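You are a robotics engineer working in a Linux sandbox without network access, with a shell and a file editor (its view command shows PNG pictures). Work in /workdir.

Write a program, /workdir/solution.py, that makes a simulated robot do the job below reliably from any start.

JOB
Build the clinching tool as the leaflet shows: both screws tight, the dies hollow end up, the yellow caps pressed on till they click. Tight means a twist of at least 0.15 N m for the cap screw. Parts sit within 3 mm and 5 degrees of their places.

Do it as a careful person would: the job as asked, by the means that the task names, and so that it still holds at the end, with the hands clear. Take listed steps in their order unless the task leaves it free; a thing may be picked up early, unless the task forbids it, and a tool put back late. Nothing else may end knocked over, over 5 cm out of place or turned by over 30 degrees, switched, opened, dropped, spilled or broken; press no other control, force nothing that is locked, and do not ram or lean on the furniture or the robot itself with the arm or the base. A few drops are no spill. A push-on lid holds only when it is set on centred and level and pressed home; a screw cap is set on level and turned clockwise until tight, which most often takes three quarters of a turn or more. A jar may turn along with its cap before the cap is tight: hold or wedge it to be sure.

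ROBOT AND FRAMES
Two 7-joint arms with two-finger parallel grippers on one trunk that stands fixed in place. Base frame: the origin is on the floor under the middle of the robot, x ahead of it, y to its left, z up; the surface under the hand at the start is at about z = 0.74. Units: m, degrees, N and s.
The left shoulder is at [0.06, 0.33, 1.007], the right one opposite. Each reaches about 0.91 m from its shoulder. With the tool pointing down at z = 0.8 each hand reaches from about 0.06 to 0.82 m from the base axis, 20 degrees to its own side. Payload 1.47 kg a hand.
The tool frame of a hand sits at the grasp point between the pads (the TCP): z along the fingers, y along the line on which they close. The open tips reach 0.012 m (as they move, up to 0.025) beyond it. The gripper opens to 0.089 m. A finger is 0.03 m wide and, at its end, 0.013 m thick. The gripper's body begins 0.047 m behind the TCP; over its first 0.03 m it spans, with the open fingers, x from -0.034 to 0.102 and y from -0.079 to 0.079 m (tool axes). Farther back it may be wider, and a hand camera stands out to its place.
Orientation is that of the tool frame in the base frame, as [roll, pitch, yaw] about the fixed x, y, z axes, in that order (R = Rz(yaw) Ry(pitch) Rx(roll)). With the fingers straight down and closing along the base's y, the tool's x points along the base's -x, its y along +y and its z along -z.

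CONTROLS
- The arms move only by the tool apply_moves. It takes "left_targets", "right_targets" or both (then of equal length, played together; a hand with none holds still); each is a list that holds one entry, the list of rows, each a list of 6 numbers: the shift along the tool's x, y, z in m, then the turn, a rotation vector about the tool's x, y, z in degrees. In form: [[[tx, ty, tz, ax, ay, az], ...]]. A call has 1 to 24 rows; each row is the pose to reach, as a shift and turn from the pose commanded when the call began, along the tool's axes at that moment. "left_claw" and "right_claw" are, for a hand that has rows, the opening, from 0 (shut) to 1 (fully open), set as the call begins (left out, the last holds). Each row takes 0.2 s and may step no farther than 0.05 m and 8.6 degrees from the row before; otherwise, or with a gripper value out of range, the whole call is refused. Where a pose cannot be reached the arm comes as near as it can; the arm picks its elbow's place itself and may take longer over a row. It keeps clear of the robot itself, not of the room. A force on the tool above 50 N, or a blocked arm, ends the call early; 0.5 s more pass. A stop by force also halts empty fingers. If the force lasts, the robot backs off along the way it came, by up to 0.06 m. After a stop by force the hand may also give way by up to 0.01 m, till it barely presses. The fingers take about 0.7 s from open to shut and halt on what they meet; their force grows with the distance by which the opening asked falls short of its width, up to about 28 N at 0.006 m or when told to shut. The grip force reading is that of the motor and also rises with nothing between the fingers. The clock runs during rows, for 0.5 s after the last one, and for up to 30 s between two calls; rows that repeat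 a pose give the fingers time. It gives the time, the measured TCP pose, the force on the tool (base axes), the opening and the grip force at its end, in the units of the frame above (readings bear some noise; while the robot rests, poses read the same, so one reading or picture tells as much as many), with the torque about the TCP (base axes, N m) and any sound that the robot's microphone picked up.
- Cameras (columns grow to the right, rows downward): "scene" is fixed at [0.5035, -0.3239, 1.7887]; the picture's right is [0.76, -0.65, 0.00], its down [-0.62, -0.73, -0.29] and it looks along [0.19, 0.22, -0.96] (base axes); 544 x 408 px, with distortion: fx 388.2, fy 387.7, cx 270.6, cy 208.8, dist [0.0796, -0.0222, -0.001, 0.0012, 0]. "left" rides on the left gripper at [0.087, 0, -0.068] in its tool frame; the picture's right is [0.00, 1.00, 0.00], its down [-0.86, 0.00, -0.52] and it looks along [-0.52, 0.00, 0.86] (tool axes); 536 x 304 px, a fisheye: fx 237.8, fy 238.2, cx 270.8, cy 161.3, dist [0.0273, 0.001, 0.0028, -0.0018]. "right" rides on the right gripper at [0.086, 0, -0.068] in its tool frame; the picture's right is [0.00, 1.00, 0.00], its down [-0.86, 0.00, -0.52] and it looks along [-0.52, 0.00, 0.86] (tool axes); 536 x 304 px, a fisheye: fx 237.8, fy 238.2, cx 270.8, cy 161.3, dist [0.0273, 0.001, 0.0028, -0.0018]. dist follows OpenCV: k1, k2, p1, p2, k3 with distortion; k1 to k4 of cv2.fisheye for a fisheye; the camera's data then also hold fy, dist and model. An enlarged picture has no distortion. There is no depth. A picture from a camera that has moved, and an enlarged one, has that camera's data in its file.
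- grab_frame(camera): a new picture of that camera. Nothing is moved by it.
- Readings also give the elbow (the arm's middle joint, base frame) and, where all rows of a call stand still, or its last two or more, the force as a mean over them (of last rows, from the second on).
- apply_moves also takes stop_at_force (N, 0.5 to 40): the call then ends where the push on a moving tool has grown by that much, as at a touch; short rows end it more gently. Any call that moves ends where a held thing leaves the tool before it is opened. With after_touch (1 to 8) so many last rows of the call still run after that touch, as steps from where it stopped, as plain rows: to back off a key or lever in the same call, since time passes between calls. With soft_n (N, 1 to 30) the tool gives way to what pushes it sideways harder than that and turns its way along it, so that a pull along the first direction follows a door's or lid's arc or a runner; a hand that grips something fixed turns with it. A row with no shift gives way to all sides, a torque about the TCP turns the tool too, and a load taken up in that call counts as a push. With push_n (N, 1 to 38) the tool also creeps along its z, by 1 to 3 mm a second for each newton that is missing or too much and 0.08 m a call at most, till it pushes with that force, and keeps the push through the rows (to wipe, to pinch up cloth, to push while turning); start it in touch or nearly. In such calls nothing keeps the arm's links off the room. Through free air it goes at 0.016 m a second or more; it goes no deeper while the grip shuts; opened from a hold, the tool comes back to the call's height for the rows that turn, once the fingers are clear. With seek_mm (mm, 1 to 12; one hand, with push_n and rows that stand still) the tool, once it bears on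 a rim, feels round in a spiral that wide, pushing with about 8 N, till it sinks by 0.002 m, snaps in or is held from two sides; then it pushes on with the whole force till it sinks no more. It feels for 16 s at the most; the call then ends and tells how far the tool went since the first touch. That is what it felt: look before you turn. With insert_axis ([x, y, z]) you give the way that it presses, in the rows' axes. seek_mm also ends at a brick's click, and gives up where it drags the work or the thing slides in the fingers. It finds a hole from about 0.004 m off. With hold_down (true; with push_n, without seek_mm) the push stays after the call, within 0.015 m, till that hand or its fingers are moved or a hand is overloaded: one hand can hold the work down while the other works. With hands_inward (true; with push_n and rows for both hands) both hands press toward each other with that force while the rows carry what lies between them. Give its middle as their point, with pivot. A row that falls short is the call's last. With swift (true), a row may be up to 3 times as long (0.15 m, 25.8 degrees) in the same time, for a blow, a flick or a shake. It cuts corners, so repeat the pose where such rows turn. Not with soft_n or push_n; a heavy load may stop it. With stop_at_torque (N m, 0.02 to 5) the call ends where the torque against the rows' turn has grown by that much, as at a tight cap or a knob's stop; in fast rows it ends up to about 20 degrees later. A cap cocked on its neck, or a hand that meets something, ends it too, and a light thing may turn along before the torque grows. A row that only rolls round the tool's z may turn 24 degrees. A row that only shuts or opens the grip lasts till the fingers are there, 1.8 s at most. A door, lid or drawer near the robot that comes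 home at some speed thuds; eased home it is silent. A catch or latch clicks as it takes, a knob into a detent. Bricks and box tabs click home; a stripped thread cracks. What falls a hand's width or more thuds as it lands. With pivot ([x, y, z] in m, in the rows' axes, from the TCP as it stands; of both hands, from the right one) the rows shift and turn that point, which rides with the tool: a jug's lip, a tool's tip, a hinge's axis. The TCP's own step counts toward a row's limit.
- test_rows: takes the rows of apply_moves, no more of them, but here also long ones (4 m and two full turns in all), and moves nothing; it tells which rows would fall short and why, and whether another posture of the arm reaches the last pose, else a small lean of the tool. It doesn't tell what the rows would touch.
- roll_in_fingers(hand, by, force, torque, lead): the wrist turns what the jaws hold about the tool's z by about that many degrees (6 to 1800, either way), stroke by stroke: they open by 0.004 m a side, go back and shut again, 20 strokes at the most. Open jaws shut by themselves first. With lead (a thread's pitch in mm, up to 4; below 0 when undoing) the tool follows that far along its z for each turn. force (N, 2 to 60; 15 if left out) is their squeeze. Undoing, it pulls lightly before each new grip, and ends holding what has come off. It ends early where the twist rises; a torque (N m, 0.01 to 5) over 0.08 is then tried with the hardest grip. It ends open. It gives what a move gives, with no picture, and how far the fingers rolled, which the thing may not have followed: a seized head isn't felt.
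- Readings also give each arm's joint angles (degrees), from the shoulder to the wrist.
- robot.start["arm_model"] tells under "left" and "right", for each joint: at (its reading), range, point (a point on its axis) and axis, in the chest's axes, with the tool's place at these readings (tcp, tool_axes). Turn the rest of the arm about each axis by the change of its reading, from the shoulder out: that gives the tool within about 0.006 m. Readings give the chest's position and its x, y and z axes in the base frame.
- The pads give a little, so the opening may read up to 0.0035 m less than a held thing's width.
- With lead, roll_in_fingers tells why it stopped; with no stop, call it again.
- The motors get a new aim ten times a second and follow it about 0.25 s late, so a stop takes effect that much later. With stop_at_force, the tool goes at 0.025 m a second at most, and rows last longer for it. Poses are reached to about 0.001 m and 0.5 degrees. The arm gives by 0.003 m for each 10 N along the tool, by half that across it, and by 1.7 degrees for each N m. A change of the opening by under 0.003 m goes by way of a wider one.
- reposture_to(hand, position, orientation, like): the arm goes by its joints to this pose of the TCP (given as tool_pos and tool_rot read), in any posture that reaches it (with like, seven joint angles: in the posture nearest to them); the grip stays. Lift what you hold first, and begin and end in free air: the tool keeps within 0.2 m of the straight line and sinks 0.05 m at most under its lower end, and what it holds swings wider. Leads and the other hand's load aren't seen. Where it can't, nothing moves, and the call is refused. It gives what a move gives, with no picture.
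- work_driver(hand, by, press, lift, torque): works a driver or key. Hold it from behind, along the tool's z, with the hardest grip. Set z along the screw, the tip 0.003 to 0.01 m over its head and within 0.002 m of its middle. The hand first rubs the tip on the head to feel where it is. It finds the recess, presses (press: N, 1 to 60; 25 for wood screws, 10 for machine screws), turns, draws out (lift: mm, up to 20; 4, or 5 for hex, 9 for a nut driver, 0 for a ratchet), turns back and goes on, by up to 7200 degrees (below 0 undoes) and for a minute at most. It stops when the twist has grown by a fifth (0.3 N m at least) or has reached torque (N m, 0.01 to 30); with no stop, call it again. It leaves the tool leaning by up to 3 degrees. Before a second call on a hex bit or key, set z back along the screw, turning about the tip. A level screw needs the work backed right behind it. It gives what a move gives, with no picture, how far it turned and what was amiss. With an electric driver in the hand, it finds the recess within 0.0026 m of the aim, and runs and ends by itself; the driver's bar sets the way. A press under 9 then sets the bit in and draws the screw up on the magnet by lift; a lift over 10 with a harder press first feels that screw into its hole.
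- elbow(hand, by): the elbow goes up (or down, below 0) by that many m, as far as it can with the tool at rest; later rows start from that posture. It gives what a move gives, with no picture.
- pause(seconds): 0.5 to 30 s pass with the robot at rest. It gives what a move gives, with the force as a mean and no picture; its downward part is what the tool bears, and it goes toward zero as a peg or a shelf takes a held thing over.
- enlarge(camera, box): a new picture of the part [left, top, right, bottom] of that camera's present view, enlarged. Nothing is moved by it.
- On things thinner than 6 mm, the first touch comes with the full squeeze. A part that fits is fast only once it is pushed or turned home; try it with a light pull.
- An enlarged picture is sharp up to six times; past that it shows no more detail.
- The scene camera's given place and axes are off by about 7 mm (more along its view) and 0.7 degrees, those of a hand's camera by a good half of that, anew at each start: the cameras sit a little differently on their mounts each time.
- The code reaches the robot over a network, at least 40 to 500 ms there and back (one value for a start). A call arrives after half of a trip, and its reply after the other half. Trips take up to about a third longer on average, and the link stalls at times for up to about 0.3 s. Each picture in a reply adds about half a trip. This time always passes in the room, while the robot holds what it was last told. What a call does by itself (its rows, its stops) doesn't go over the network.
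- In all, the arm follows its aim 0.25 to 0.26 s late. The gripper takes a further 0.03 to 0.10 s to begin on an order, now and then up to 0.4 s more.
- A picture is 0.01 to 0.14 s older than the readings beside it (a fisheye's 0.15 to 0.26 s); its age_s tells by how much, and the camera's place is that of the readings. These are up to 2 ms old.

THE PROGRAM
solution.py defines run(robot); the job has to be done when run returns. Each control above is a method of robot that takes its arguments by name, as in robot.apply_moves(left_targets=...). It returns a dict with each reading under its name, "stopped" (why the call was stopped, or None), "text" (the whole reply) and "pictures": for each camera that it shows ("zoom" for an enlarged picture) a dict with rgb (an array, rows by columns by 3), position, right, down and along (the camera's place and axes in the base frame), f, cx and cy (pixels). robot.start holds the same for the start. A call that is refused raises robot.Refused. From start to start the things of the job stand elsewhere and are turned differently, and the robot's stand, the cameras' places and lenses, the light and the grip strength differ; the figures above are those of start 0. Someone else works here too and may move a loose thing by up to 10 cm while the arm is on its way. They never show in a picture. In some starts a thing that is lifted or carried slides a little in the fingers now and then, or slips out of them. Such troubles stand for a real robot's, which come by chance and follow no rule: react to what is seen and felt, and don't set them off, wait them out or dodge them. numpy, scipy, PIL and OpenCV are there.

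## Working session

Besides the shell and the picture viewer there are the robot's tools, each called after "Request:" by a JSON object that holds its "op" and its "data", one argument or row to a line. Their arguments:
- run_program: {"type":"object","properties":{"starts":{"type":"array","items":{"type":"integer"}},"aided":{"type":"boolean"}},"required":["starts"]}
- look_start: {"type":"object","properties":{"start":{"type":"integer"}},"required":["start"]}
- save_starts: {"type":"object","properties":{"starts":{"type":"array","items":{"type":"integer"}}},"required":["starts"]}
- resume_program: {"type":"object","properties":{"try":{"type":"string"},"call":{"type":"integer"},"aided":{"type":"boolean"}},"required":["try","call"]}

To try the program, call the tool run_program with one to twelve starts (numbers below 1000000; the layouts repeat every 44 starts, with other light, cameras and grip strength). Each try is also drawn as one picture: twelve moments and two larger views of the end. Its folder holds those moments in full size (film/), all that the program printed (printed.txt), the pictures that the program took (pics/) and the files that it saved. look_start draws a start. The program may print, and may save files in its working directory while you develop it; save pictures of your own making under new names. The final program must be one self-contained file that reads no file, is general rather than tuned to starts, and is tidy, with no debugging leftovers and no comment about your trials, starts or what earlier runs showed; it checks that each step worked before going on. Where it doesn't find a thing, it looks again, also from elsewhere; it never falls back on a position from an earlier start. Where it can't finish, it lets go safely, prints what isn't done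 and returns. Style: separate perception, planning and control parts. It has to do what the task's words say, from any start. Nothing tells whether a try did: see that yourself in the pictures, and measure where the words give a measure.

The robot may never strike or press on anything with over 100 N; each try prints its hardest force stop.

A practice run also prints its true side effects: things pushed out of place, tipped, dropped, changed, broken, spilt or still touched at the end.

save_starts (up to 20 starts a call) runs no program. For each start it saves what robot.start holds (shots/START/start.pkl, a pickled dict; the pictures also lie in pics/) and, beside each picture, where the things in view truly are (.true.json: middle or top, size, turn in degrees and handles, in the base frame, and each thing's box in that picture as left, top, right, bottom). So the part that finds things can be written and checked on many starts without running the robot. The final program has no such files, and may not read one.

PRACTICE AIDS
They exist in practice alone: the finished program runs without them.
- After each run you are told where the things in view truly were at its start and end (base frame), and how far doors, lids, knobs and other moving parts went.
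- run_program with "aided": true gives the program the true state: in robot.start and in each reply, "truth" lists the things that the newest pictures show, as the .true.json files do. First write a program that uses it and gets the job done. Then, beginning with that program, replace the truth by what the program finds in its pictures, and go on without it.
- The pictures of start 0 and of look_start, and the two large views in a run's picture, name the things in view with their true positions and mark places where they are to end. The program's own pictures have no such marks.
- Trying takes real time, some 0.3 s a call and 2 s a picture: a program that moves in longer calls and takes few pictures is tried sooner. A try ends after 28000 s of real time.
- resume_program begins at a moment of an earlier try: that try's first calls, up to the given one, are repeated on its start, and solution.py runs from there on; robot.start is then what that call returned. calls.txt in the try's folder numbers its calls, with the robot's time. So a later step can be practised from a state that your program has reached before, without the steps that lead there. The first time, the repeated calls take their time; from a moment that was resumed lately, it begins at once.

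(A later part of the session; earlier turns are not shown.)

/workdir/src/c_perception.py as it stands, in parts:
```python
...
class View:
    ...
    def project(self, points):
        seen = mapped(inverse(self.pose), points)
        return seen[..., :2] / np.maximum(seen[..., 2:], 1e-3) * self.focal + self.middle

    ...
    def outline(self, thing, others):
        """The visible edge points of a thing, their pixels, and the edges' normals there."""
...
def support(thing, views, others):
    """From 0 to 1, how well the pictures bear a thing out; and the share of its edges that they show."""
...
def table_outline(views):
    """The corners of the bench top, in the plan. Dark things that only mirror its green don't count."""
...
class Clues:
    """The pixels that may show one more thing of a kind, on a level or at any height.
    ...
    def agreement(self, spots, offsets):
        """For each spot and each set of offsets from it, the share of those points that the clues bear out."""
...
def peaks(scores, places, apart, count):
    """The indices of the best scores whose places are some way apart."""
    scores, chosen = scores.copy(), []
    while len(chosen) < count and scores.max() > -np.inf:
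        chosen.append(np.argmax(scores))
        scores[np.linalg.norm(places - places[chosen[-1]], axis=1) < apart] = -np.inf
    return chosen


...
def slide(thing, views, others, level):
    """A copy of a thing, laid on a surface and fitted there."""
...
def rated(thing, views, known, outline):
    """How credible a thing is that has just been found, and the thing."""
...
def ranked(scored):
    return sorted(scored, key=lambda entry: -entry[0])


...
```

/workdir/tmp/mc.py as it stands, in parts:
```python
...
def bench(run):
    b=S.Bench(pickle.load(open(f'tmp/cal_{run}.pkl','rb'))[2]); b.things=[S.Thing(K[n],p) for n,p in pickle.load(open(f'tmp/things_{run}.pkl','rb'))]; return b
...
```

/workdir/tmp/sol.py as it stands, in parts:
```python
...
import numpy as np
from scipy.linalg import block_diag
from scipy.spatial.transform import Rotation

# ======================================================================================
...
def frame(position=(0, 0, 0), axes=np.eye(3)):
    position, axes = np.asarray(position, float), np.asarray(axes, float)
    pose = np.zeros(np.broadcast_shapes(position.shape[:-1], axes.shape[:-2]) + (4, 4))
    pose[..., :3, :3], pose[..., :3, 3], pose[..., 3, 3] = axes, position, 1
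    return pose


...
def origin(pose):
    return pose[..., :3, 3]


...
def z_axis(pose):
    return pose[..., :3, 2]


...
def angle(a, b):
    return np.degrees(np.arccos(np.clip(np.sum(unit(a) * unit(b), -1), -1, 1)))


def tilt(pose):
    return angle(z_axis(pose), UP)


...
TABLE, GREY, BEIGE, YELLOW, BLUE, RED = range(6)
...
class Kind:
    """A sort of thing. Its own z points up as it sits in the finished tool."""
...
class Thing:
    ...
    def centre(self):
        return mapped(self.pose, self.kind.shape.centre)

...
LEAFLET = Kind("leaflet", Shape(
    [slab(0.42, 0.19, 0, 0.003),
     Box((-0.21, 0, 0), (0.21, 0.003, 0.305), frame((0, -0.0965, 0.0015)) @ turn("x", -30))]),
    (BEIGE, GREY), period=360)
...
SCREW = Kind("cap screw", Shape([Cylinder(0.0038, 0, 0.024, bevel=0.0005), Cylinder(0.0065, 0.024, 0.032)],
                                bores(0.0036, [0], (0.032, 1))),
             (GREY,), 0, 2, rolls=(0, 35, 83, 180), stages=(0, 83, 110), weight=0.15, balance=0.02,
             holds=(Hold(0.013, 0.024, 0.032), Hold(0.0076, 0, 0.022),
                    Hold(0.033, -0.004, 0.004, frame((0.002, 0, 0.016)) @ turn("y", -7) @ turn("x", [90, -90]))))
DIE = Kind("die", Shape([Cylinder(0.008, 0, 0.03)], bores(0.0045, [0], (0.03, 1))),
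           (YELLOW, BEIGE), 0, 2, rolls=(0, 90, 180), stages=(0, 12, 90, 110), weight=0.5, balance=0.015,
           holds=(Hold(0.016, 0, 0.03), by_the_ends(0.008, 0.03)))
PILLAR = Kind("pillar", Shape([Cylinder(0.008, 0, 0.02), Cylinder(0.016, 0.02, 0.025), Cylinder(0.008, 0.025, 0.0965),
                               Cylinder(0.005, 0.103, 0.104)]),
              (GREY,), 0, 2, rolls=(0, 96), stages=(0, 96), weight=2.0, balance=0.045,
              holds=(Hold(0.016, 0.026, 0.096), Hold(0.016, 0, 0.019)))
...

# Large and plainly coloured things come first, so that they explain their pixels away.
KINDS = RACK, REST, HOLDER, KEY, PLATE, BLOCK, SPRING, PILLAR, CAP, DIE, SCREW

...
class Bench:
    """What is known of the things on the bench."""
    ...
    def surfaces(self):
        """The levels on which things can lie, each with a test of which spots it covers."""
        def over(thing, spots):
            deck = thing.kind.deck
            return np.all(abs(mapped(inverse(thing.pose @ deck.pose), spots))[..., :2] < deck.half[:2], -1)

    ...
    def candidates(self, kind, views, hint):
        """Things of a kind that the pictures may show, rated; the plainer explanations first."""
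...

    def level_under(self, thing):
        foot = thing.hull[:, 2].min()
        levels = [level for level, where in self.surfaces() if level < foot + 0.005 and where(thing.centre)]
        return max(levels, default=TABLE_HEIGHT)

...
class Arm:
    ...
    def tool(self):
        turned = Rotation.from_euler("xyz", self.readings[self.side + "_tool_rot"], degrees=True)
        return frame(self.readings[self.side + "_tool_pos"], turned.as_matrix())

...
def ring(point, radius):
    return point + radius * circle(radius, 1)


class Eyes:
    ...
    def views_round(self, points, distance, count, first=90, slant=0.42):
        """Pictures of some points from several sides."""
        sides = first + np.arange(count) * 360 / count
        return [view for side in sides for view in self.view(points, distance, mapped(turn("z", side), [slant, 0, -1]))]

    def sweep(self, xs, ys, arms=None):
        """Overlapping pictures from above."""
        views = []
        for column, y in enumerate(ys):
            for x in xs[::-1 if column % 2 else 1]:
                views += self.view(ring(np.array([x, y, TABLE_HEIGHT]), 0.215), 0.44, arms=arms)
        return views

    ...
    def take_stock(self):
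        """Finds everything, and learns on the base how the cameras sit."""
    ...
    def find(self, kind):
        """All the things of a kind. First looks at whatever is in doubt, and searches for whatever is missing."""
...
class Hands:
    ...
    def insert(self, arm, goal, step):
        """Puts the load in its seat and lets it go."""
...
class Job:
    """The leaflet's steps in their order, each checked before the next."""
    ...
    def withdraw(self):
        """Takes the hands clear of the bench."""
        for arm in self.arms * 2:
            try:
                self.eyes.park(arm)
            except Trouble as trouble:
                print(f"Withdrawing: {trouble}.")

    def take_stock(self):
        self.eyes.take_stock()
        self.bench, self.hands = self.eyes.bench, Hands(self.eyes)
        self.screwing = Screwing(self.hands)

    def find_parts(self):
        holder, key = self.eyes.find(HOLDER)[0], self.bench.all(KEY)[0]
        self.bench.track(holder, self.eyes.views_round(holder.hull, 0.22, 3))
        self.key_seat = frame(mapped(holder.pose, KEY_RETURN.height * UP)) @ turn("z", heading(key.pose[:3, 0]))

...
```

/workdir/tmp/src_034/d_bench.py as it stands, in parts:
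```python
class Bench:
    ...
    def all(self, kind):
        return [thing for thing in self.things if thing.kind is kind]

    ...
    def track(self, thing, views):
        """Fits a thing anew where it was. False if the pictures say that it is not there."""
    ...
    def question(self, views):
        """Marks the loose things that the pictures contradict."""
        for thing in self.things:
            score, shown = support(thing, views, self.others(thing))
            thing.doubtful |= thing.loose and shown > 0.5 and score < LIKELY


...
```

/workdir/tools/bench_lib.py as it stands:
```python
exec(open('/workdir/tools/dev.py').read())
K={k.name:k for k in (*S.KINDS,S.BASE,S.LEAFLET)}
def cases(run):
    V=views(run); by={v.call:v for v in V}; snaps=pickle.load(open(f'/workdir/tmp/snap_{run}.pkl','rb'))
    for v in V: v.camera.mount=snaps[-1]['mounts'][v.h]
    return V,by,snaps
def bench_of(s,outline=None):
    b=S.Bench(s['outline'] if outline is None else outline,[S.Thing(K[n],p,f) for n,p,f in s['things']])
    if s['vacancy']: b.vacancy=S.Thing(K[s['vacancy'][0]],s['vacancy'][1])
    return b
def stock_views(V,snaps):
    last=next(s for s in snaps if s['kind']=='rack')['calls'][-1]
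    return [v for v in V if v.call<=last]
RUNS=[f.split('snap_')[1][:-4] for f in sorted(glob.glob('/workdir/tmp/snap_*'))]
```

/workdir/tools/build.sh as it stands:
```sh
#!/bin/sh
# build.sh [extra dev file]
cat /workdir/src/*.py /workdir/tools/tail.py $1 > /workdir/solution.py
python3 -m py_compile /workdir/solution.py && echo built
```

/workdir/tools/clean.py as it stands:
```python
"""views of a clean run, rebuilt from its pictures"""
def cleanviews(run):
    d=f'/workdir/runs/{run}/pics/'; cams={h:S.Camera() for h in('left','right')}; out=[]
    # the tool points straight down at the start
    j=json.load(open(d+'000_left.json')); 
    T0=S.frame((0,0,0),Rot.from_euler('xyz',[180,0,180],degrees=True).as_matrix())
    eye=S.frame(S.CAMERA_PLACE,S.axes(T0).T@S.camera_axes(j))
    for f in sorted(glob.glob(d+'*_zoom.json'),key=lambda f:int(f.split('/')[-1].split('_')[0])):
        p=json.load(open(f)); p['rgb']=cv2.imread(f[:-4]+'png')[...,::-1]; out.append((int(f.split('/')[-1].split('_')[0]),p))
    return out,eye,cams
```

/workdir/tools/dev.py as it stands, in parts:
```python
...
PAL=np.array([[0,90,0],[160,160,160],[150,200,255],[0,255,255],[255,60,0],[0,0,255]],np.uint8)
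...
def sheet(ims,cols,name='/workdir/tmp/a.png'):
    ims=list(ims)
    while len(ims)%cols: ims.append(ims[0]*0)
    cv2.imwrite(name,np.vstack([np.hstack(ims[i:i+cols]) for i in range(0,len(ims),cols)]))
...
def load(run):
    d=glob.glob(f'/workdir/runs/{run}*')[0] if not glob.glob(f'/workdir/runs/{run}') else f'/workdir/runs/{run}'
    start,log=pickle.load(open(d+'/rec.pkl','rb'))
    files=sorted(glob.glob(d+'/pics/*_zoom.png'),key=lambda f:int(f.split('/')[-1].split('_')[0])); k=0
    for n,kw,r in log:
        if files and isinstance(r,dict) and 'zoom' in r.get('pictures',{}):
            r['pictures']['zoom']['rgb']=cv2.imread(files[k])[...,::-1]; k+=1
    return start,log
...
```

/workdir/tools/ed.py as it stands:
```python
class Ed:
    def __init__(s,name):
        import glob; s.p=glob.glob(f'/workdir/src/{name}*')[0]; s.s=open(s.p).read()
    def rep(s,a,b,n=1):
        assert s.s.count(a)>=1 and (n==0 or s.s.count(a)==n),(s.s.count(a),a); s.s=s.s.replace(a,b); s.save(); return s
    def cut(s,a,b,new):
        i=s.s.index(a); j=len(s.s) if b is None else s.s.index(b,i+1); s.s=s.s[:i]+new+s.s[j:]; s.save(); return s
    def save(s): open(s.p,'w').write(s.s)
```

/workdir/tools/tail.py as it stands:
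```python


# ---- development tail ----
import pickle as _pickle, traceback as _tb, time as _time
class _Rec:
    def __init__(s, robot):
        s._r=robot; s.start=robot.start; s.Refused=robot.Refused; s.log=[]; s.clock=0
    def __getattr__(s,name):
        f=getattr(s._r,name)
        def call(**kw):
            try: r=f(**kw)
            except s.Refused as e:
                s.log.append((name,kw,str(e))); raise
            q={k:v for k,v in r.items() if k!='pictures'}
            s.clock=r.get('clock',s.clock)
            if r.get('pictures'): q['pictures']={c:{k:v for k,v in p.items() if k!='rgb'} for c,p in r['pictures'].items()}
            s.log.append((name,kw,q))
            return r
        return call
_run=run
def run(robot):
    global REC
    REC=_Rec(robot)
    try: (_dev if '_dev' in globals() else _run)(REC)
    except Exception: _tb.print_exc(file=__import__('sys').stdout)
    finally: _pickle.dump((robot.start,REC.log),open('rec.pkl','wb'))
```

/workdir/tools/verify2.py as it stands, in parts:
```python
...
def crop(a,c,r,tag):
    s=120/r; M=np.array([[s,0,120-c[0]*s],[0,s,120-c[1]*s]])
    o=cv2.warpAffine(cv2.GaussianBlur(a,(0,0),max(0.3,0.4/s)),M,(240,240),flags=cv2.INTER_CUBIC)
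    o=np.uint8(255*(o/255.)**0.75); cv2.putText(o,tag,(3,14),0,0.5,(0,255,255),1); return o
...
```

```bash
cd /workdir && cat > tools/bench_screw.py <<'EOF'
"""bench_screw.py PART NPARTS [old]: searches for lying screws in recorded sets of pictures"""
exec(open('/workdir/tools/bench_lib.py').read())
def truths(sn):
    """for each unhinted search, the poses that the following close looks confirmed"""
    sc=[s for s in sn if s['kind']=='cap screw' and s['calls']]; out=[]
    first=sc[0]['calls'][0]
    conf=[(s['calls'][0],s['found']) for s in sc if s['hint'] is not None and s['found'] is not None]
    return sc,conf
MAN={'025_start9':[(0.543,0.231)],'029_start57':[(0.36,0.098),(0.486,0.104)],'032_start145':[(0.36,0.098),(0.486,0.104)],'025_start1':[(0.608,0.398)]}
def gen(run):
    V,by,sn=cases(run); sv=stock_views(V,sn); new=S.table_outline(sv); sc,conf=truths(sn)
    o=None if OLD else new
    # survey: the state after all but the screws were found
    lying=[p for c,p in conf if S.tilt(p)>20 and (c<135 or run=='025_start9' and 390<c<410 or run=='029_start57')]
    if run in MAN: lying=[p for p in lying if any(np.hypot(*(p[:2,3]-m))<0.01 for m in MAN[run])]
    upright=[s['found'] for s in sc[:2] if s['found'] is not None and S.tilt(s['found'])<3 and run not in('029_start57',)]
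    sv=[by[c] for c in sc[0]['calls']]
    for p in lying:
        T=S.Thing(S.SCREW,p)
        for name,vs in (('survey',sv),('left',[v for v in sv if v.h=='left']),('right',[v for v in sv if v.h=='right']),('far',sv[8:]),('close',sv[:8])):
            b=bench_of(sc[0],o); b.things+=[S.Thing(S.SCREW,q) for q in upright+lying if q is not p]
            if sum(S.support(T,[v],b.things)[1]>0.5 for v in vs)>=2: yield f'{run} {name}',b,vs,T
    for i,s in enumerate(sc[2:],2):
        if s['hint'] is None:
            nxt=[p for c,p in conf if c>s['calls'][-1]]
            if not nxt or S.tilt(nxt[0])<20: continue
            T=S.Thing(S.SCREW,nxt[0]); b=bench_of(s,o); vs=[by[c] for c in s['calls']]
            if sum(S.support(T,[v],b.things)[1]>0.5 for v in vs)>=2: yield f'{run} {s["calls"][0]}',b,vs,T
def gen38():
    g={}; exec(open('/workdir/tmp/r38.py').read(),g); T=S.Thing(S.SCREW,pickle.load(open('/workdir/tmp/screw38.pkl','rb')))
    o=g['b'].outline if OLD else S.table_outline(g['rng'](8,103))
    for a,c in ((197,210),(230,239),(263,354),(359,376),(397,457),(478,496)):
        b=S.Bench(o,g['b'].things); b.vacancy=g['b'].vacancy
        yield f'38 {a}',b,g['rng'](a,c),T
def right(t,T): return t is not None and np.linalg.norm(t.centre-T.centre)<0.008 and abs(S.angle(S.z_axis(t.pose),S.z_axis(T.pose))-90)>60
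def allcases(part=0,n=1):
    for r in ([r for r in RUNS if not r.startswith('026')]+['38'])[part::n]:
        yield from (gen38() if r=='38' else gen(r))
OLD='old' in sys.argv
if __name__=='__main__':
  for name,b,vs,T in allcases(int(sys.argv[1]),int(sys.argv[2])):
    t0=time.time(); c=list(b.candidates(S.SCREW,vs,None))
    good=max([s for s,t in c if right(t,T)],default=0); bad=max([(s,t.centre.round(2).tolist()) for s,t in c if t is not None and not right(t,T)],default=(0,None))
    print('%-22s n%2d %s true %.2f (is %.2f) false %.2f %s %.0fs'%(name,len(vs),'ok  ' if good>max(bad[0],S.LIKELY) else 'MISS',good,S.rated(T,vs,b.things,b.outline)[0],bad[0],bad[1] if bad[0]>0.3 else '',time.time()-t0),flush=True)
EOF
export OMP_NUM_THREADS=1 OPENBLAS_NUM_THREADS=1
(python3 tools/bench_screw.py 0 1 old > tmp/b_old.txt 2>&1 &  python3 tools/bench_screw.py 0 1 > tmp/b_new.txt 2>&1; wait); paste -d'|' <(cut -c1-90 tmp/b_old.txt) <(cut -c28-90 tmp/b_new.txt)
```

```text
Still running in the background as job /tmp/bash_jobs.1000/2feaf6127ec2 (pid 23416).
```

```bash
cat /tmp/bash_jobs.1000/2feaf6127ec2/stdout | sed 's/_start/_/; s/  */ /g'
```

```text
025_1 survey n20 ok true 0.58 (is 0.51) false 0.47 [0.59, 0.41, 0.77] 21s|ok true 0.58 (is 0.51) false 0.47 [0.59, 0.41, 0.77] 20s
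025_1 left n10 ok true 0.58 (is 0.51) false 0.47 [0.59, 0.41, 0.77] 24s|ok true 0.58 (is 0.51) false 0.47 [0.59, 0.41, 0.77] 23s
025_1 far n12 ok true 0.58 (is 0.51) false 0.47 [0.59, 0.41, 0.77] 22s|ok true 0.58 (is 0.51) false 0.47 [0.59, 0.41, 0.77] 19s
025_1 204 n 4 ok true 0.62 (is 0.62) false 0.00 12s|ok true 0.62 (is 0.62) false 0.00 12s
025_1 266 n 4 ok true 0.57 (is 0.55) false 0.01 14s|ok true 0.57 (is 0.55) false 0.01 13s
025_9 survey n20 MISS true 0.00 (is 0.41) false 0.66 [0.36, 0.31, 0.76] 22s|MISS true 0.33 (is 0.41) false 0.66 [0.36, 0.31, 0.76] 19s
025_9 left n10 MISS true 0.00 (is 0.40) false 0.66 [0.36, 0.31, 0.76] 22s|MISS true 0.00 (is 0.40) false 0.66 [0.36, 0.31, 0.76] 17s
025_9 right n10 ok true 0.36 (is 0.41) false 0.21 17s|MISS true 0.00 (is 0.41) false 0.36 [0.54, 0.23, 0.76] 15s
025_9 far n12 MISS true 0.00 (is 0.41) false 0.66 [0.36, 0.31, 0.76] 20s|MISS true 0.30 (is 0.41) false 0.66 [0.36, 0.31, 0.76] 19s
025_9 379 n 4 ok true 0.47 (is 0.45) false 0.35 [0.53, 0.24, 0.75] 18s|ok true 0.47 (is 0.45) false 0.34 [0.53, 0.24, 0.75] 15s
025_9 479 n 4 ok true 0.40 (is 0.38) false 0.19 12s|ok true 0.40 (is 0.38) false 0.19 15s
025_9 547 n 4 ok true 0.40 (is 0.39) false 0.33 [0.45, 0.13, 0.76] 14s|ok true 0.40 (is 0.39) false 0.33 [0.45, 0.13, 0.76] 15s
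025_9 631 n 4 ok true 0.56 (is 0.55) false 0.11 12s|ok true 0.57 (is 0.55) false 0.11 13s
028_22 survey n20 ok true 0.50 (is 0.55) false 0.03 26s|ok true 0.50 (is 0.55) false 0.03 28s
028_22 left n10 ok true 0.65 (is 0.64) false 0.25 16s|ok true 0.65 (is 0.64) false 0.25 16s
028_22 right n10 ok true 0.52 (is 0.53) false 0.00 13s|ok true 0.52 (is 0.53) false 0.00 15s
028_22 far n12 ok true 0.53 (is 0.57) false 0.03 19s|ok true 0.53 (is 0.57) false 0.03 20s
028_22 close n 8 ok true 0.54 (is 0.59) false 0.21 15s|ok true 0.54 (is 0.59) false 0.21 15s
028_22 208 n 4 ok true 0.64 (is 0.64) false 0.29 12s|ok true 0.64 (is 0.64) false 0.29 11s
029_57 survey n20 MISS true 0.00 (is 0.44) false 0.84 [0.32, 0.29, 0.76] 25s|MISS true 0.40 (is 0.44) false 0.84 [0.32, 0.29, 0.76] 25s
029_57 left n10 MISS true 0.30 (is 0.46) false 0.85 [0.32, 0.29, 0.76] 17s|MISS true 0.41 (is 0.46) false 0.85 [0.32, 0.29, 0.76] 17s
029_57 right n10 ok true 0.47 (is 0.38) false 0.35 [0.51, 0.1, 0.75] 15s|MISS true 0.00 (is 0.38) false 0.45 [0.51, 0.1, 0.75] 15s
029_57 far n12 MISS true 0.00 (is 0.38) false 0.85 [0.32, 0.29, 0.76] 17s|MISS true 0.00 (is 0.38) false 0.85 [0.32, 0.29, 0.76] 17s
029_57 close n 8 ok true 0.47 (is 0.45) false 0.33 [0.49, 0.1, 0.75] 13s|ok true 0.47 (is 0.45) false 0.33 [0.49, 0.1, 0.75] 14s
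029_57 survey n20 MISS true 0.37 (is 0.46) false 0.84 [0.32, 0.29, 0.76] 19s|MISS true 0.00 (is 0.46) false 0.84 [0.32, 0.29, 0.76] 22s
029_57 left n10 MISS true 0.00 (is 0.50) false 0.85 [0.32, 0.29, 0.76] 15s|MISS true 0.00 (is 0.50) false 0.85 [0.32, 0.29, 0.76] 14s
029_57 right n10 ok true 0.50 (is 0.47) false 0.25 14s|ok true 0.50 (is 0.47) false 0.25 14s
029_57 far n12 MISS true 0.00 (is 0.53) false 0.85 [0.32, 0.29, 0.76] 15s|MISS true 0.51 (is 0.53) false 0.85 [0.32, 0.29, 0.76] 15s
029_57 close n 8 ok true 0.44 (is 0.44) false 0.34 [0.34, 0.09, 0.75] 14s|ok true 0.44 (is 0.44) false 0.34 [0.34, 0.09, 0.75] 14s
029_57 129 n28 ok true 0.56 (is 0.46) false 0.25 21s|ok true 0.56 (is 0.46) false 0.03 18s
030_44 197 n 4 ok true 0.44 (is 0.48) false 0.41 [0.7, -0.01, 0.75] 10s|ok true 0.44 (is 0.48) false 0.41 [0.7, -0.01, 0.75] 11s
030_44 241 n 4 ok true 0.52 (is 0.52) false 0.35 [0.7, -0.0, 0.76] 17s|ok true 0.52 (is 0.52) false 0.35 [0.7, -0.0, 0.76] 17s
030_44 283 n 4 ok true 0.50 (is 0.48) false 0.32 [0.69, -0.0, 0.75] 13s|ok true 0.50 (is 0.48) false 0.32 [0.69, -0.0, 0.75] 13s
030_53 survey n20 ok true 0.40 (is 0.40) false 0.06 24s|ok true 0.40 (is 0.40) false 0.06 24s
030_53 left n10 MISS true 0.00 (is 0.43) false 0.36 [0.53, 0.24, 0.76] 15s|MISS true 0.00 (is 0.43) false 0.37 [0.42, -0.12, 0.76] 15s
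030_53 right n10 MISS true 0.00 (is 0.40) false 0.38 [0.53, 0.23, 0.76] 12s|MISS true 0.00 (is 0.40) false 0.37 [0.53, 0.23, 0.76] 12s
030_53 far n12 ok true 0.39 (is 0.40) false 0.06 17s|MISS true 0.31 (is 0.40) false 0.24 16s
030_66 survey n20 ok true 0.49 (is 0.48) false 0.01 24s|ok true 0.49 (is 0.48) false 0.01 25s
030_66 left n10 ok true 0.65 (is 0.63) false 0.49 [0.42, -0.08, 0.78] 18s|ok true 0.65 (is 0.63) false 0.49 [0.42, -0.08, 0.78] 17s
030_66 right n10 MISS true 0.00 (is 0.40) false 0.46 [0.49, 0.05, 0.75] 12s|MISS true 0.00 (is 0.40) false 0.46 [0.49, 0.05, 0.75] 13s
030_66 far n12 ok true 0.50 (is 0.47) false 0.29 18s|ok true 0.50 (is 0.47) false 0.39 [0.5, 0.05, 0.75] 18s
030_66 close n 8 ok true 0.51 (is 0.53) false 0.26 17s|ok true 0.51 (is 0.53) false 0.26 17s
032_135 204 n 4 ok true 0.54 (is 0.50) false 0.12 13s|ok true 0.54 (is 0.50) false 0.12 11s
032_141 survey n20 ok true 0.36 (is 0.38) false 0.25 22s|ok true 0.36 (is 0.38) false 0.35 [0.53, 0.24, 0.76] 24s
032_141 left n10 ok true 0.44 (is 0.43) false 0.23 17s|ok true 0.45 (is 0.43) false 0.23 16s
032_141 right n10 MISS true 0.00 (is 0.33) false 0.38 [0.25, -0.1, 0.75] 12s|MISS true 0.00 (is 0.33) false 0.34 [0.43, -0.12, 0.76] 13s
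032_141 far n12 ok true 0.50 (is 0.38) false 0.01 17s|MISS true 0.32 (is 0.38) false 0.28 16s
032_145 survey n20 ok true 0.48 (is 0.47) false 0.01 21s|MISS true 0.00 (is 0.47) false 0.58 [0.32, 0.3, 0.76] 22s
032_145 left n10 MISS true 0.00 (is 0.45) false 0.62 [0.32, 0.29, 0.76] 16s|MISS true 0.00 (is 0.45) false 0.62 [0.32, 0.29, 0.76] 15s
032_145 right n10 ok true 0.47 (is 0.46) false 0.00 14s|ok true 0.47 (is 0.46) false 0.00 13s
032_145 far n12 MISS true 0.40 (is 0.49) false 0.62 [0.32, 0.29, 0.76] 16s|MISS true 0.00 (is 0.49) false 0.58 [0.33, 0.29, 0.76] 17s
032_145 close n 8 ok true 0.45 (is 0.43) false 0.34 [0.34, 0.09, 0.76] 13s|ok true 0.45 (is 0.43) false 0.34 [0.34, 0.09, 0.76] 14s
032_145 survey n20 MISS true 0.00 (is 0.34) false 0.43 [0.49, 0.1, 0.75] 24s|MISS true 0.00 (is 0.34) false 0.58 [0.32, 0.3, 0.76] 24s
032_145 left n10 MISS true 0.36 (is 0.41) false 0.62 [0.32, 0.29, 0.76] 17s|MISS true 0.34 (is 0.41) false 0.65 [0.32, 0.29, 0.76] 18s
032_145 right n10 ok true 0.45 (is 0.32) false 0.36 [0.49, 0.1, 0.75] 14s|ok true 0.45 (is 0.32) false 0.36 [0.49, 0.1, 0.75] 13s
032_145 far n12 MISS true 0.32 (is 0.37) false 0.62 [0.32, 0.29, 0.76] 18s|MISS true 0.32 (is 0.37) false 0.55 [0.32, 0.3, 0.76] 18s
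032_145 close n 8 ok true 0.43 (is 0.35) false 0.26 14s|ok true 0.43 (is 0.35) false 0.34 [0.49, 0.1, 0.75] 14s
38 197 n 4 ok true 0.52 (is 0.52) false 0.36 [0.53, 0.28, 0.77] 10s|ok true 0.52 (is 0.52) false 0.36 [0.53, 0.28, 0.77] 12s
38 230 n 4 MISS true 0.00 (is 0.39) false 0.51 [0.41, 0.7, 0.75] 12s|MISS true 0.00 (is 0.39) false 0.39 [0.29, -0.17, 0.76] 11s
38 263 n28 MISS true 0.00 (is 0.31) false 0.28 29s|MISS true 0.00 (is 0.31) false 0.42 [0.43, -0.08, 0.75] 22s
38 359 n 5 MISS true 0.00 (is 0.48) false 0.22 11s|ok true 0.48 (is 0.48) false 0.35 [0.54, 0.11, 0.75] 11s
38 397 n18 MISS true 0.00 (is 0.40) false 0.34 [0.51, -0.58, 0.79] 17s|MISS true 0.00 (is 0.40) false 0.71 [0.84, -0.16, 0.76] 19s
38 478 n 5 ok true 0.53 (is 0.42) false 0.13 10s|MISS true 0.00 (is 0.42) false 0.37 [0.27, 0.4, 0.75] 8s
```

```bash
cd /workdir && cat > tmp/t6.py <<'EOF'
import sys; sys.argv=sys.argv[:3]
src=open('/workdir/tools/bench_screw.py').read().split("if __name__")[0]; exec(src)
from scipy.spatial import cKDTree
ANY=S.Kind('anything',S.SCREW.shape,(S.GREY,S.BEIGE,S.YELLOW,S.BLUE,S.RED),holds=S.SCREW.holds)
def unexplained(b,vs,kind):
    cl=S.Clues(kind,vs,b.things,b.outline,0.74)
    spots=cl.spots(0.746,0.002,b.covers,0.6)
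    if not len(spots): return []
    w=cl.agreement(spots,np.zeros((1,1,3)))[:,0]
    nb=cKDTree(spots).query_ball_point(spots,0.016); dens=np.array([w[i].sum() for i in nb])
    return [(dens[i],spots[i]) for i in S.peaks(dens,spots,0.05,12)]
for name,b,vs,T in allcases(int(sys.argv[1]),int(sys.argv[2])):
    t0=time.time(); U=unexplained(b,vs,S.SCREW)
    rank=[i for i,(d,p) in enumerate(U) if np.linalg.norm(p-T.centre)<0.03]
    print('%-20s n%2d rank %s  %s %.0fs'%(name.replace('_start','_'),len(vs),rank[:1],' '.join(('*%d'%d if rank and i==rank[0] else '%d(%.2f,%.2f)'%(d,*p[:2])) for i,(d,p) in enumerate(U[:max(3,rank[0]+1 if rank else 0)])),time.time()-t0),flush=True)
EOF
export OMP_NUM_THREADS=1 OPENBLAS_NUM_THREADS=1
(python3 tmp/t6.py 0 2 > tmp/u0.txt 2>&1 &  python3 tmp/t6.py 1 2 > tmp/u1.txt 2>&1; wait); cat tmp/u0.txt tmp/u1.txt | cut -c1-170
```

```text
025_1 survey         n20 rank [2]  78(0.43,-0.06) 54(0.46,-0.10) *51 1s
025_1 left           n10 rank [0]  *51 48(0.57,0.54) 44(0.65,0.22) 0s
025_1 far            n12 rank [2]  98(0.43,-0.06) 55(0.46,-0.11) *51 0s
025_1 204            n 4 rank [0]  *111 56(0.56,0.29) 38(0.65,0.23) 0s
025_1 266            n 4 rank [0]  *99 60(0.57,0.29) 43(0.42,0.22) 0s
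028_22 survey        n20 rank [1]  113(0.49,-0.31) *101 88(0.57,-0.37) 1s
028_22 left          n10 rank [0]  *99 46(0.51,0.18) 41(0.52,0.44) 0s
028_22 right         n10 rank [1]  113(0.49,-0.31) *104 88(0.57,-0.37) 0s
028_22 far           n12 rank [1]  113(0.49,-0.31) *108 88(0.57,-0.37) 0s
028_22 close         n 8 rank [0]  *101 44(0.52,0.18) 34(0.48,-0.23) 0s
028_22 208           n 4 rank [0]  *90 81(0.55,-0.29) 63(0.59,-0.32) 0s
030_44 197           n 4 rank [0]  *101 59(0.81,0.03) 50(0.61,0.06) 0s
030_44 241           n 4 rank [0]  *78 57(0.82,0.03) 42(0.85,-0.15) 0s
030_44 283           n 4 rank [0]  *101 54(0.82,0.04) 37(0.86,-0.13) 0s
030_66 survey        n20 rank [1]  102(0.50,-0.31) *101 88(0.59,-0.37) 1s
030_66 left          n10 rank [0]  *99 54(0.52,0.18) 42(0.51,0.44) 0s
030_66 right         n10 rank [0]  *103 102(0.50,-0.31) 88(0.59,-0.37) 0s
030_66 far           n12 rank [0]  *104 102(0.50,-0.31) 88(0.59,-0.37) 0s
030_66 close         n 8 rank [0]  *102 36(0.52,0.18) 31(0.46,-0.13) 0s
032_141 survey       n20 rank [0]  *111 43(0.57,0.18) 39(0.56,0.44) 1s
032_141 left         n10 rank [0]  *110 49(0.57,0.18) 39(0.56,0.44) 0s
032_141 right        n10 rank [0]  *106 41(0.57,0.17) 36(0.59,-0.29) 0s
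032_141 far          n12 rank [0]  *111 48(0.57,0.18) 39(0.56,0.44) 0s
38 197               n 4 rank [0]  *74 49(0.57,0.23) 33(0.42,0.18) 0s
38 230               n 4 rank [5]  109(0.55,-0.25) 56(1.02,0.27) 50(0.32,0.69) 43(0.54,0.69) 43(0.69,0.69) *43 0s
38 263               n28 rank [5]  66(0.55,-0.24) 57(0.58,-0.27) 53(0.53,-0.30) 47(0.57,-0.33) 45(0.46,0.40) *40 2s
38 359               n 5 rank [0]  *75 43(0.58,0.22) 37(0.42,-0.08) 0s
38 397               n18 rank [3]  105(0.58,-0.27) 82(0.57,-0.32) 66(0.54,-0.24) *49 1s
38 478               n 5 rank [1]  104(0.55,-0.26) *97 41(0.42,0.18) 0s
025_9 survey         n20 rank [0]  *105 94(0.35,0.31) 45(0.60,-0.29) 1s
025_9 left           n10 rank [0]  *103 94(0.35,0.31) 34(0.56,0.44) 0s
025_9 right          n10 rank [0]  *106 47(0.57,0.18) 45(0.60,-0.29) 0s
025_9 far            n12 rank [0]  *105 94(0.35,0.31) 45(0.60,-0.29) 0s
025_9 379            n 4 rank [0]  *91 49(0.58,0.44) 42(0.45,0.64) 0s
025_9 479            n 4 rank [0]  *108 59(0.57,0.18) 30(0.42,0.13) 0s
025_9 547            n 4 rank [0]  *92 47(0.57,0.19) 42(0.39,0.35) 0s
025_9 631            n 4 rank [0]  *93 55(0.57,0.19) 38(0.42,0.26) 0s
029_57 survey        n20 rank [1]  118(0.32,0.29) *95 92(0.59,-0.25) 1s
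029_57 left          n10 rank [1]  118(0.32,0.29) *89 77(0.56,-0.16) 0s
029_57 right         n10 rank [0]  *97 92(0.59,-0.25) 88(0.56,-0.14) 0s
029_57 far           n12 rank [2]  118(0.32,0.29) 92(0.59,-0.25) *90 0s
029_57 close         n 8 rank [0]  *97 77(0.56,-0.16) 69(0.54,-0.09) 0s
029_57 survey        n20 rank [1]  118(0.32,0.29) *103 92(0.59,-0.25) 0s
029_57 left          n10 rank [1]  118(0.32,0.29) *101 77(0.56,-0.16) 0s
029_57 right         n10 rank [0]  *102 92(0.59,-0.25) 88(0.56,-0.14) 0s
029_57 far           n12 rank [1]  118(0.32,0.29) *114 92(0.59,-0.25) 0s
029_57 close         n 8 rank [0]  *104 77(0.56,-0.16) 69(0.54,-0.09) 0s
029_57 129           n28 rank [0]  *109 106(0.55,-0.14) 68(0.58,-0.21) 1s
030_53 survey        n20 rank [0]  *107 49(0.57,0.18) 45(0.59,-0.29) 1s
030_53 left          n10 rank [0]  *107 48(0.57,0.18) 38(0.56,0.44) 0s
030_53 right         n10 rank [0]  *107 47(0.57,0.18) 45(0.59,-0.29) 0s
030_53 far           n12 rank [0]  *107 49(0.57,0.18) 45(0.59,-0.29) 0s
032_135 204          n 4 rank [0]  *102 63(0.36,0.28) 51(0.63,0.23) 0s
032_145 survey       n20 rank [0]  *101 100(0.59,-0.22) 94(0.55,-0.13) 1s
032_145 left         n10 rank [1]  113(0.32,0.29) *96 62(0.54,-0.09) 0s
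032_145 right        n10 rank [0]  *105 100(0.59,-0.22) 94(0.55,-0.13) 0s
032_145 far          n12 rank [1]  100(0.32,0.29) *100 100(0.59,-0.22) 0s
032_145 close        n 8 rank [0]  *102 63(0.54,-0.09) 53(0.52,0.23) 0s
032_145 survey       n20 rank [1]  100(0.59,-0.22) *97 94(0.55,-0.13) 0s
032_145 left         n10 rank [1]  113(0.32,0.29) *93 62(0.54,-0.09) 0s
032_145 right        n10 rank [1]  100(0.59,-0.22) *99 94(0.55,-0.13) 0s
032_145 far          n12 rank [2]  100(0.32,0.29) 100(0.59,-0.22) *94 0s
032_145 close        n 8 rank [0]  *98 63(0.54,-0.09) 53(0.52,0.23) 0s
```

```bash
cd /workdir && cat > tmp/t7.py <<'EOF'
exec(open('/workdir/tools/bench_lib.py').read())
ims=[]
for r,p in (('025_start9',(0.3561,0.3128)),('029_start57',(0.323,0.293)),('032_start145',(0.323,0.293))):
    V,by,sn=cases(r); s=[s for s in sn if s['kind']=='die'][1]; b=bench_of(s); vs=[by[c] for c in s['calls']]
    print(r,[(x['calls'][0],None if x['found'] is None else x['found'][:3,3].round(3)) for x in sn if x['kind']=='die'])
    T=S.Thing(S.DIE,S.frame((*p,0.74))); near=[v for v in vs if S.support(T,[v],b.things)[1]>0.3]; T=S.slide(T,near,b.things,0.74)
    print(' n',len(near),'rated',S.rated(T,vs,b.things,b.outline)[0],[np.round(S.support(T,[v],b.things),2) for v in near],[(round(sc,2),None if t is None else t.centre.round(3)) for sc,t in b.candidates(S.DIE,vs,None)])
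    for v in (near+near)[:3]:
        c=v.project(T.centre); rr=int(1.8*0.018*v.focal/np.linalg.norm(T.centre-S.origin(v.pose))); sc=200/(2*rr)
        M=np.array([[sc,0,100-c[0]*sc],[0,sc,100-c[1]*sc]])
        ims+=[crop(v,T,b.things,200,1.8),cv2.warpAffine(PAL[v.labels],M,(200,200),flags=cv2.INTER_NEAREST)]
sheet(ims,6)
EOF
python3 tmp/t7.py
```

```text
025_start9 [(15, array([0.442, 0.34 , 0.74 ])), (15, None), (116, None), (206, None), (230, None), (307, array([0.356, 0.314, 0.77 ])), (346, array([0.356, 0.313, 0.74 ]))]
 n 3 rated 0.36520735367194757 [array([0.35, 1.25]), array([0.  , 0.77]), array([0.49, 1.26])] [(0.0, None), (0.0, None), (0.0, None), (0.0, None), (0.0, None)]
029_start57 [(15, array([0.517, 0.118, 0.74 ])), (15, None), (129, array([0.323, 0.293, 0.74 ]))]
 n 2 rated 0.0 [array([0.  , 0.57]), array([0.  , 0.57])] [(0.0, None), (0.0, None), (0.0, None), (0.0, None), (0.0, None)]
032_start145 [(15, array([0.517, 0.118, 0.74 ])), (15, None)]
 n 5 rated 0.9081018567085266 [array([0.74, 0.32]), array([0.  , 0.79]), array([0.  , 0.79]), array([0.92, 0.53]), array([0.96, 0.44])] [(np.float64(0.23), array([0.323, 0.298, 0.75 ])), (0.0, None), (0.0, None), (0.0, None), (0.0, None)]
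```

View /workdir/tmp/a.png

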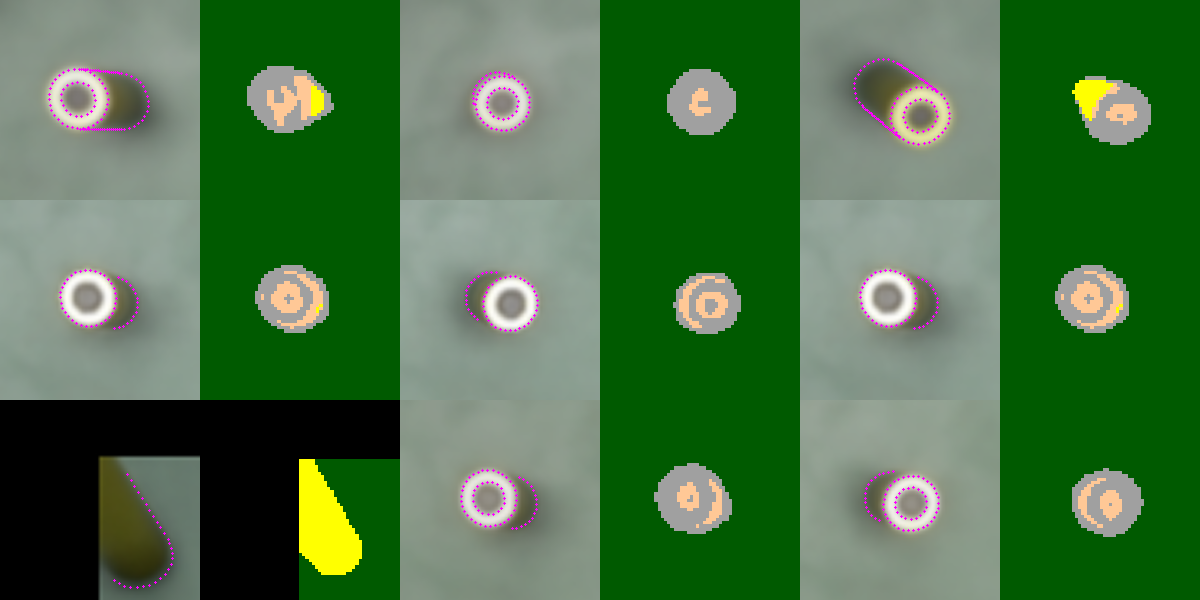

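```bash
cd /workdir && python3 - <<'EOF'
import sys; sys.path.insert(0,'tools')
from ed import Ed
Ed('a_').rep("from scipy.linalg import block_diag\n","from scipy.linalg import block_diag\nfrom scipy.spatial import KDTree\n")
Ed('b_').rep('''
# Large and plainly coloured things come first''','''ANYTHING = Kind("unknown thing", SCREW.shape, (GREY, BEIGE, YELLOW, BLUE, RED), holds=SCREW.holds)

# Large and plainly coloured things come first''')
Ed('d_').rep('''    def level_under(self, thing):''','''    def unexplained(self, views, count, passed):
        """The places where the pictures agree best that something unknown lies, away from some that are passed over."""
        found = []
        for level, where in self.surfaces():
            clues = Clues(ANYTHING, views, self.things, self.outline, level)
            spots = clues.spots(level + 0.006, 0.002, where, 0.6)
            found.append(np.c_[spots, clues.agreement(spots, np.zeros((1, 1, 3)))])
        spots, shares = np.split(np.concatenate(found), [3], 1)
        sizes = np.array([shares[near].sum() for near in KDTree(spots).query_ball_point(spots, 0.016)] + [0.0])[:-1]
        for place in passed:
            sizes[np.linalg.norm(spots - place, axis=1) < 0.035] = 0
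        return spots[sizes > 20][peaks(sizes[sizes > 20], spots[sizes > 20], 0.05, count)]

    def level_under(self, thing):''').rep("+ [0.0])[:-1]",")").rep("0.016)] )","0.016)])")
Ed('c_').rep("while len(chosen) < count and scores.max() > -np.inf:","while len(chosen) < count and np.any(scores > -np.inf):")
EOF
cat > tmp/t6.py <<'EOF'
import sys; sys.argv=sys.argv[:3]
src=open('/workdir/tools/bench_screw.py').read().split("if __name__")[0]; exec(src)
for name,b,vs,T in allcases(int(sys.argv[1]),int(sys.argv[2])):
    t0=time.time(); U=b.unexplained(vs,12,[])
    rank=[i for i,p in enumerate(U) if np.linalg.norm(p-T.centre)<0.03]
    print('%-16s n%2d of %2d rank %s  %s %.0fs'%(name.replace('_start','_'),len(vs),len(U),rank[:1],' '.join('(%.2f,%.2f,%.3f)'%tuple(p) for p in U[:rank[0] if rank else 4]),time.time()-t0),flush=True)
EOF
export OMP_NUM_THREADS=1 OPENBLAS_NUM_THREADS=1
python3 -c "exec(open('tools/dev.py').read())"
(python3 tmp/t6.py 0 2 > tmp/u0.txt 2>&1 &  python3 tmp/t6.py 1 2 > tmp/u1.txt 2>&1; wait); cat tmp/u0.txt tmp/u1.txt | grep -v "rank \[0\]" | cut -c1-190; cat tmp/u?.txt | grep -c "rank \[0\]"
```

```text
025_1 survey     n20 of 12 rank [5]  (0.43,-0.06,0.746) (0.56,0.43,0.764) (0.57,0.49,0.764) (0.57,-0.26,0.746) (0.46,-0.10,0.746) 2s
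025_1 left       n10 of 12 rank [2]  (0.56,0.43,0.764) (0.57,0.49,0.764) 1s
025_1 far        n12 of 12 rank [5]  (0.43,-0.06,0.746) (0.56,0.43,0.764) (0.57,0.49,0.764) (0.57,-0.26,0.746) (0.46,-0.11,0.746) 1s
025_1 266        n 4 of  7 rank [1]  (0.57,0.50,0.764) 0s
028_22 survey    n20 of 12 rank [1]  (0.51,-0.32,0.746) 2s
028_22 right     n10 of 12 rank [1]  (0.51,-0.32,0.746) 1s
028_22 far       n12 of 12 rank [1]  (0.51,-0.32,0.746) 1s
030_66 survey    n20 of 12 rank [1]  (0.51,-0.31,0.746) 2s
030_66 right     n10 of 12 rank [1]  (0.51,-0.31,0.746) 1s
030_66 far       n12 of 12 rank [1]  (0.51,-0.31,0.746) 1s
38 197           n 4 of  7 rank [1]  (0.57,0.32,0.764) 0s
38 230           n 4 of 12 rank [7]  (0.56,-0.25,0.746) (0.57,0.38,0.764) (0.57,0.44,0.764) (1.02,0.27,0.746) (0.32,0.69,0.746) (0.54,0.69,0.746) (0.69,0.69,0.746) 1s
38 263           n28 of 12 rank [7]  (0.55,-0.24,0.746) (0.56,0.38,0.764) (0.57,0.45,0.764) (0.58,-0.27,0.746) (0.46,0.40,0.746) (0.53,-0.29,0.746) (0.57,-0.32,0.746) 3s
38 397           n18 of 12 rank [5]  (0.58,-0.27,0.746) (0.57,0.44,0.764) (0.56,0.38,0.764) (0.56,-0.33,0.746) (0.54,-0.23,0.746) 2s
38 478           n 5 of 12 rank [1]  (0.55,-0.26,0.746) 1s
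029_57 survey    n20 of 12 rank [1]  (0.32,0.29,0.746) 2s
029_57 left      n10 of 12 rank [1]  (0.32,0.29,0.746) 1s
029_57 far       n12 of 12 rank [2]  (0.32,0.29,0.746) (0.59,-0.25,0.746) 1s
029_57 survey    n20 of 12 rank [1]  (0.32,0.29,0.746) 2s
029_57 left      n10 of 12 rank [1]  (0.32,0.29,0.746) 1s
029_57 far       n12 of 12 rank [1]  (0.32,0.29,0.746) 1s
032_135 204      n 4 of 10 rank [1]  (0.62,0.27,0.764) 0s
032_145 survey   n20 of 12 rank [1]  (0.32,0.29,0.746) 2s
032_145 left     n10 of 12 rank [1]  (0.32,0.29,0.746) 1s
032_145 far      n12 of 12 rank [1]  (0.32,0.29,0.746) 1s
032_145 survey   n20 of 12 rank [2]  (0.32,0.29,0.746) (0.59,-0.22,0.746) 2s
032_145 left     n10 of 12 rank [1]  (0.32,0.29,0.746) 1s
032_145 right    n10 of 12 rank [1]  (0.59,-0.22,0.746) 1s
032_145 far      n12 of 12 rank [2]  (0.32,0.29,0.746) (0.59,-0.22,0.746) 1s
34
```

```bash
cd /workdir && python3 - <<'EOF'
import sys; sys.path.insert(0,'tools')
from ed import Ed
e=Ed('g_')
e.rep('''        self.bench.track(self.bench.all(LEAFLET)[0], overview)
''','''        self.bench.outline = table_outline(overview + close + survey)
        self.bench.track(self.bench.all(LEAFLET)[0], overview)
''')
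e.cut('    def searches(self, kind):','    def find(self, kind):','''    def wide_looks(self, kind):
        """Sets of pictures: round where a thing of a kind was last seen, of the whole bench, and into the tool."""
        if (place := self.last_seen.get(kind)) is not None:
            yield self.views_round(ring(place, 0.14), 0.3, 4)
            yield self.views_round(ring(place, 0.25), 0.42, 4, 45)
        low, high = self.bench.outline.min(0), self.bench.outline.max(0)
        for shift in 0.1, 0.2:
            xs, ys = np.arange(low[0] + shift, min(high[0], 0.95), 0.2), np.arange(low[1] + shift, high[1], 0.2)
            yield self.sweep(xs, ys)
            yield self.views_round(self.base.hull, 0.24, 5, 360 * shift, 4 * shift)
            for thing in self.bench.things:     # it may have been taken for something else
                thing.doubtful |= thing.loose and shift == 0.1

    def searches(self, kind):
        """The wide sets of pictures, each followed by close ones of what it leaves unexplained."""
        visited = []
        for views in filter(None, self.wide_looks(kind)):
            yield views
            for place in self.bench.unexplained(views, 4, visited):
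                visited.append(place)
                yield self.views_round(ring(place, 0.05), 0.2, 3)

''')
e.rep("for _ in range(60):","for _ in range(200):")
e.rep('''            else:
                self.bench.question(views)''','''            elif views:
                self.bench.question(views)''')
EOF
sed -n '/def unexplained/,/def level_under/p' src/d_bench.py
```

```text
    def unexplained(self, views, count, passed):
        """The places where the pictures agree best that something unknown lies, away from some that are passed over."""
        found = []
        for level, where in self.surfaces():
            clues = Clues(ANYTHING, views, self.things, self.outline, level)
            spots = clues.spots(level + 0.006, 0.002, where, 0.6)
            found.append(np.c_[spots, clues.agreement(spots, np.zeros((1, 1, 3)))])
        spots, shares = np.split(np.concatenate(found), [3], 1)
        sizes = np.array([shares[near].sum() for near in KDTree(spots).query_ball_point(spots, 0.016)])
        for place in passed:
            sizes[np.linalg.norm(spots - place, axis=1) < 0.035] = 0
        return spots[sizes > 20][peaks(sizes[sizes > 20], spots[sizes > 20], 0.05, count)]

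    def level_under(self, thing):
```

```bash
cd /workdir && python3 - <<'EOF'
import sys; sys.path.insert(0,'tools')
from ed import Ed
e=Ed('g_')
e.cut('    def wide_looks(self, kind):','    def searches(self, kind):','''    def tour(self, shift):
        """Two sets of pictures: of the whole bench, and into the tool."""
        low, high = self.bench.outline.min(0) + shift, self.bench.outline.max(0)
        yield self.sweep(np.arange(low[0], min(high[0], 0.95), 0.2), np.arange(low[1], high[1], 0.2))
        yield self.views_round(self.base.hull, 0.24, 5, 360 * shift, 4 * shift)

    def wide_looks(self, kind):
        """Sets of pictures, first round where a thing of a kind was last seen and then of everything."""
        if (place := self.last_seen.get(kind)) is not None:
            yield self.views_round(ring(place, 0.14), 0.3, 4)
            yield self.views_round(ring(place, 0.25), 0.42, 4, 45)
        yield from self.tour(0.1)
        for thing in self.bench.things:     # it may have been taken for something else
            thing.doubtful |= thing.loose
        yield from self.tour(0.2)

''')
EOF
cat > tools/decoys.py <<'EOF'


# ---- development: close looks at whatever is unexplained while nothing is missing ----
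def _dev(robot):
    job=Job(robot); job.take_stock(); job.find_parts(); eyes,b=job.eyes,job.bench
    print('outline',b.outline.min(0).round(3),b.outline.max(0).round(3))
    x,y,_=eyes.base.centre
    views=eyes.sweep([x-0.05,x+0.15],y+np.array([-0.35,-0.12,0.12,0.35]))
    for place in b.unexplained(views,8,[]):
        vs=eyes.views_round(ring(place,0.05),0.2,3); out=[]
        for kind in (SCREW,DIE,PILLAR):
            s,t=ranked(b.candidates(kind,vs,None))[0] if vs else (0,None)
            out.append('%s %.2f%s'%(kind.name[-5:],s,' %s T%.0f'%(t.centre.round(3),tilt(t.pose)) if s>0.3 else ''))
        print(len(REC.log),place.round(3),len(vs),*out)
    job.withdraw()
EOF
python3 -c "
exec(open('tools/dev.py').read())
from scipy.spatial import KDTree
print(KDTree(np.zeros((0,3))).query_ball_point(np.zeros((0,3)),0.1), S.peaks(np.zeros(0),np.zeros((0,3)),0.1,3), np.zeros((0,3))[[]])"
cat tools/trace.py tools/decoys.py > tmp/dev_extra.py; tools/build.sh tmp/dev_extra.py
```

```text
[] [] []
built
```

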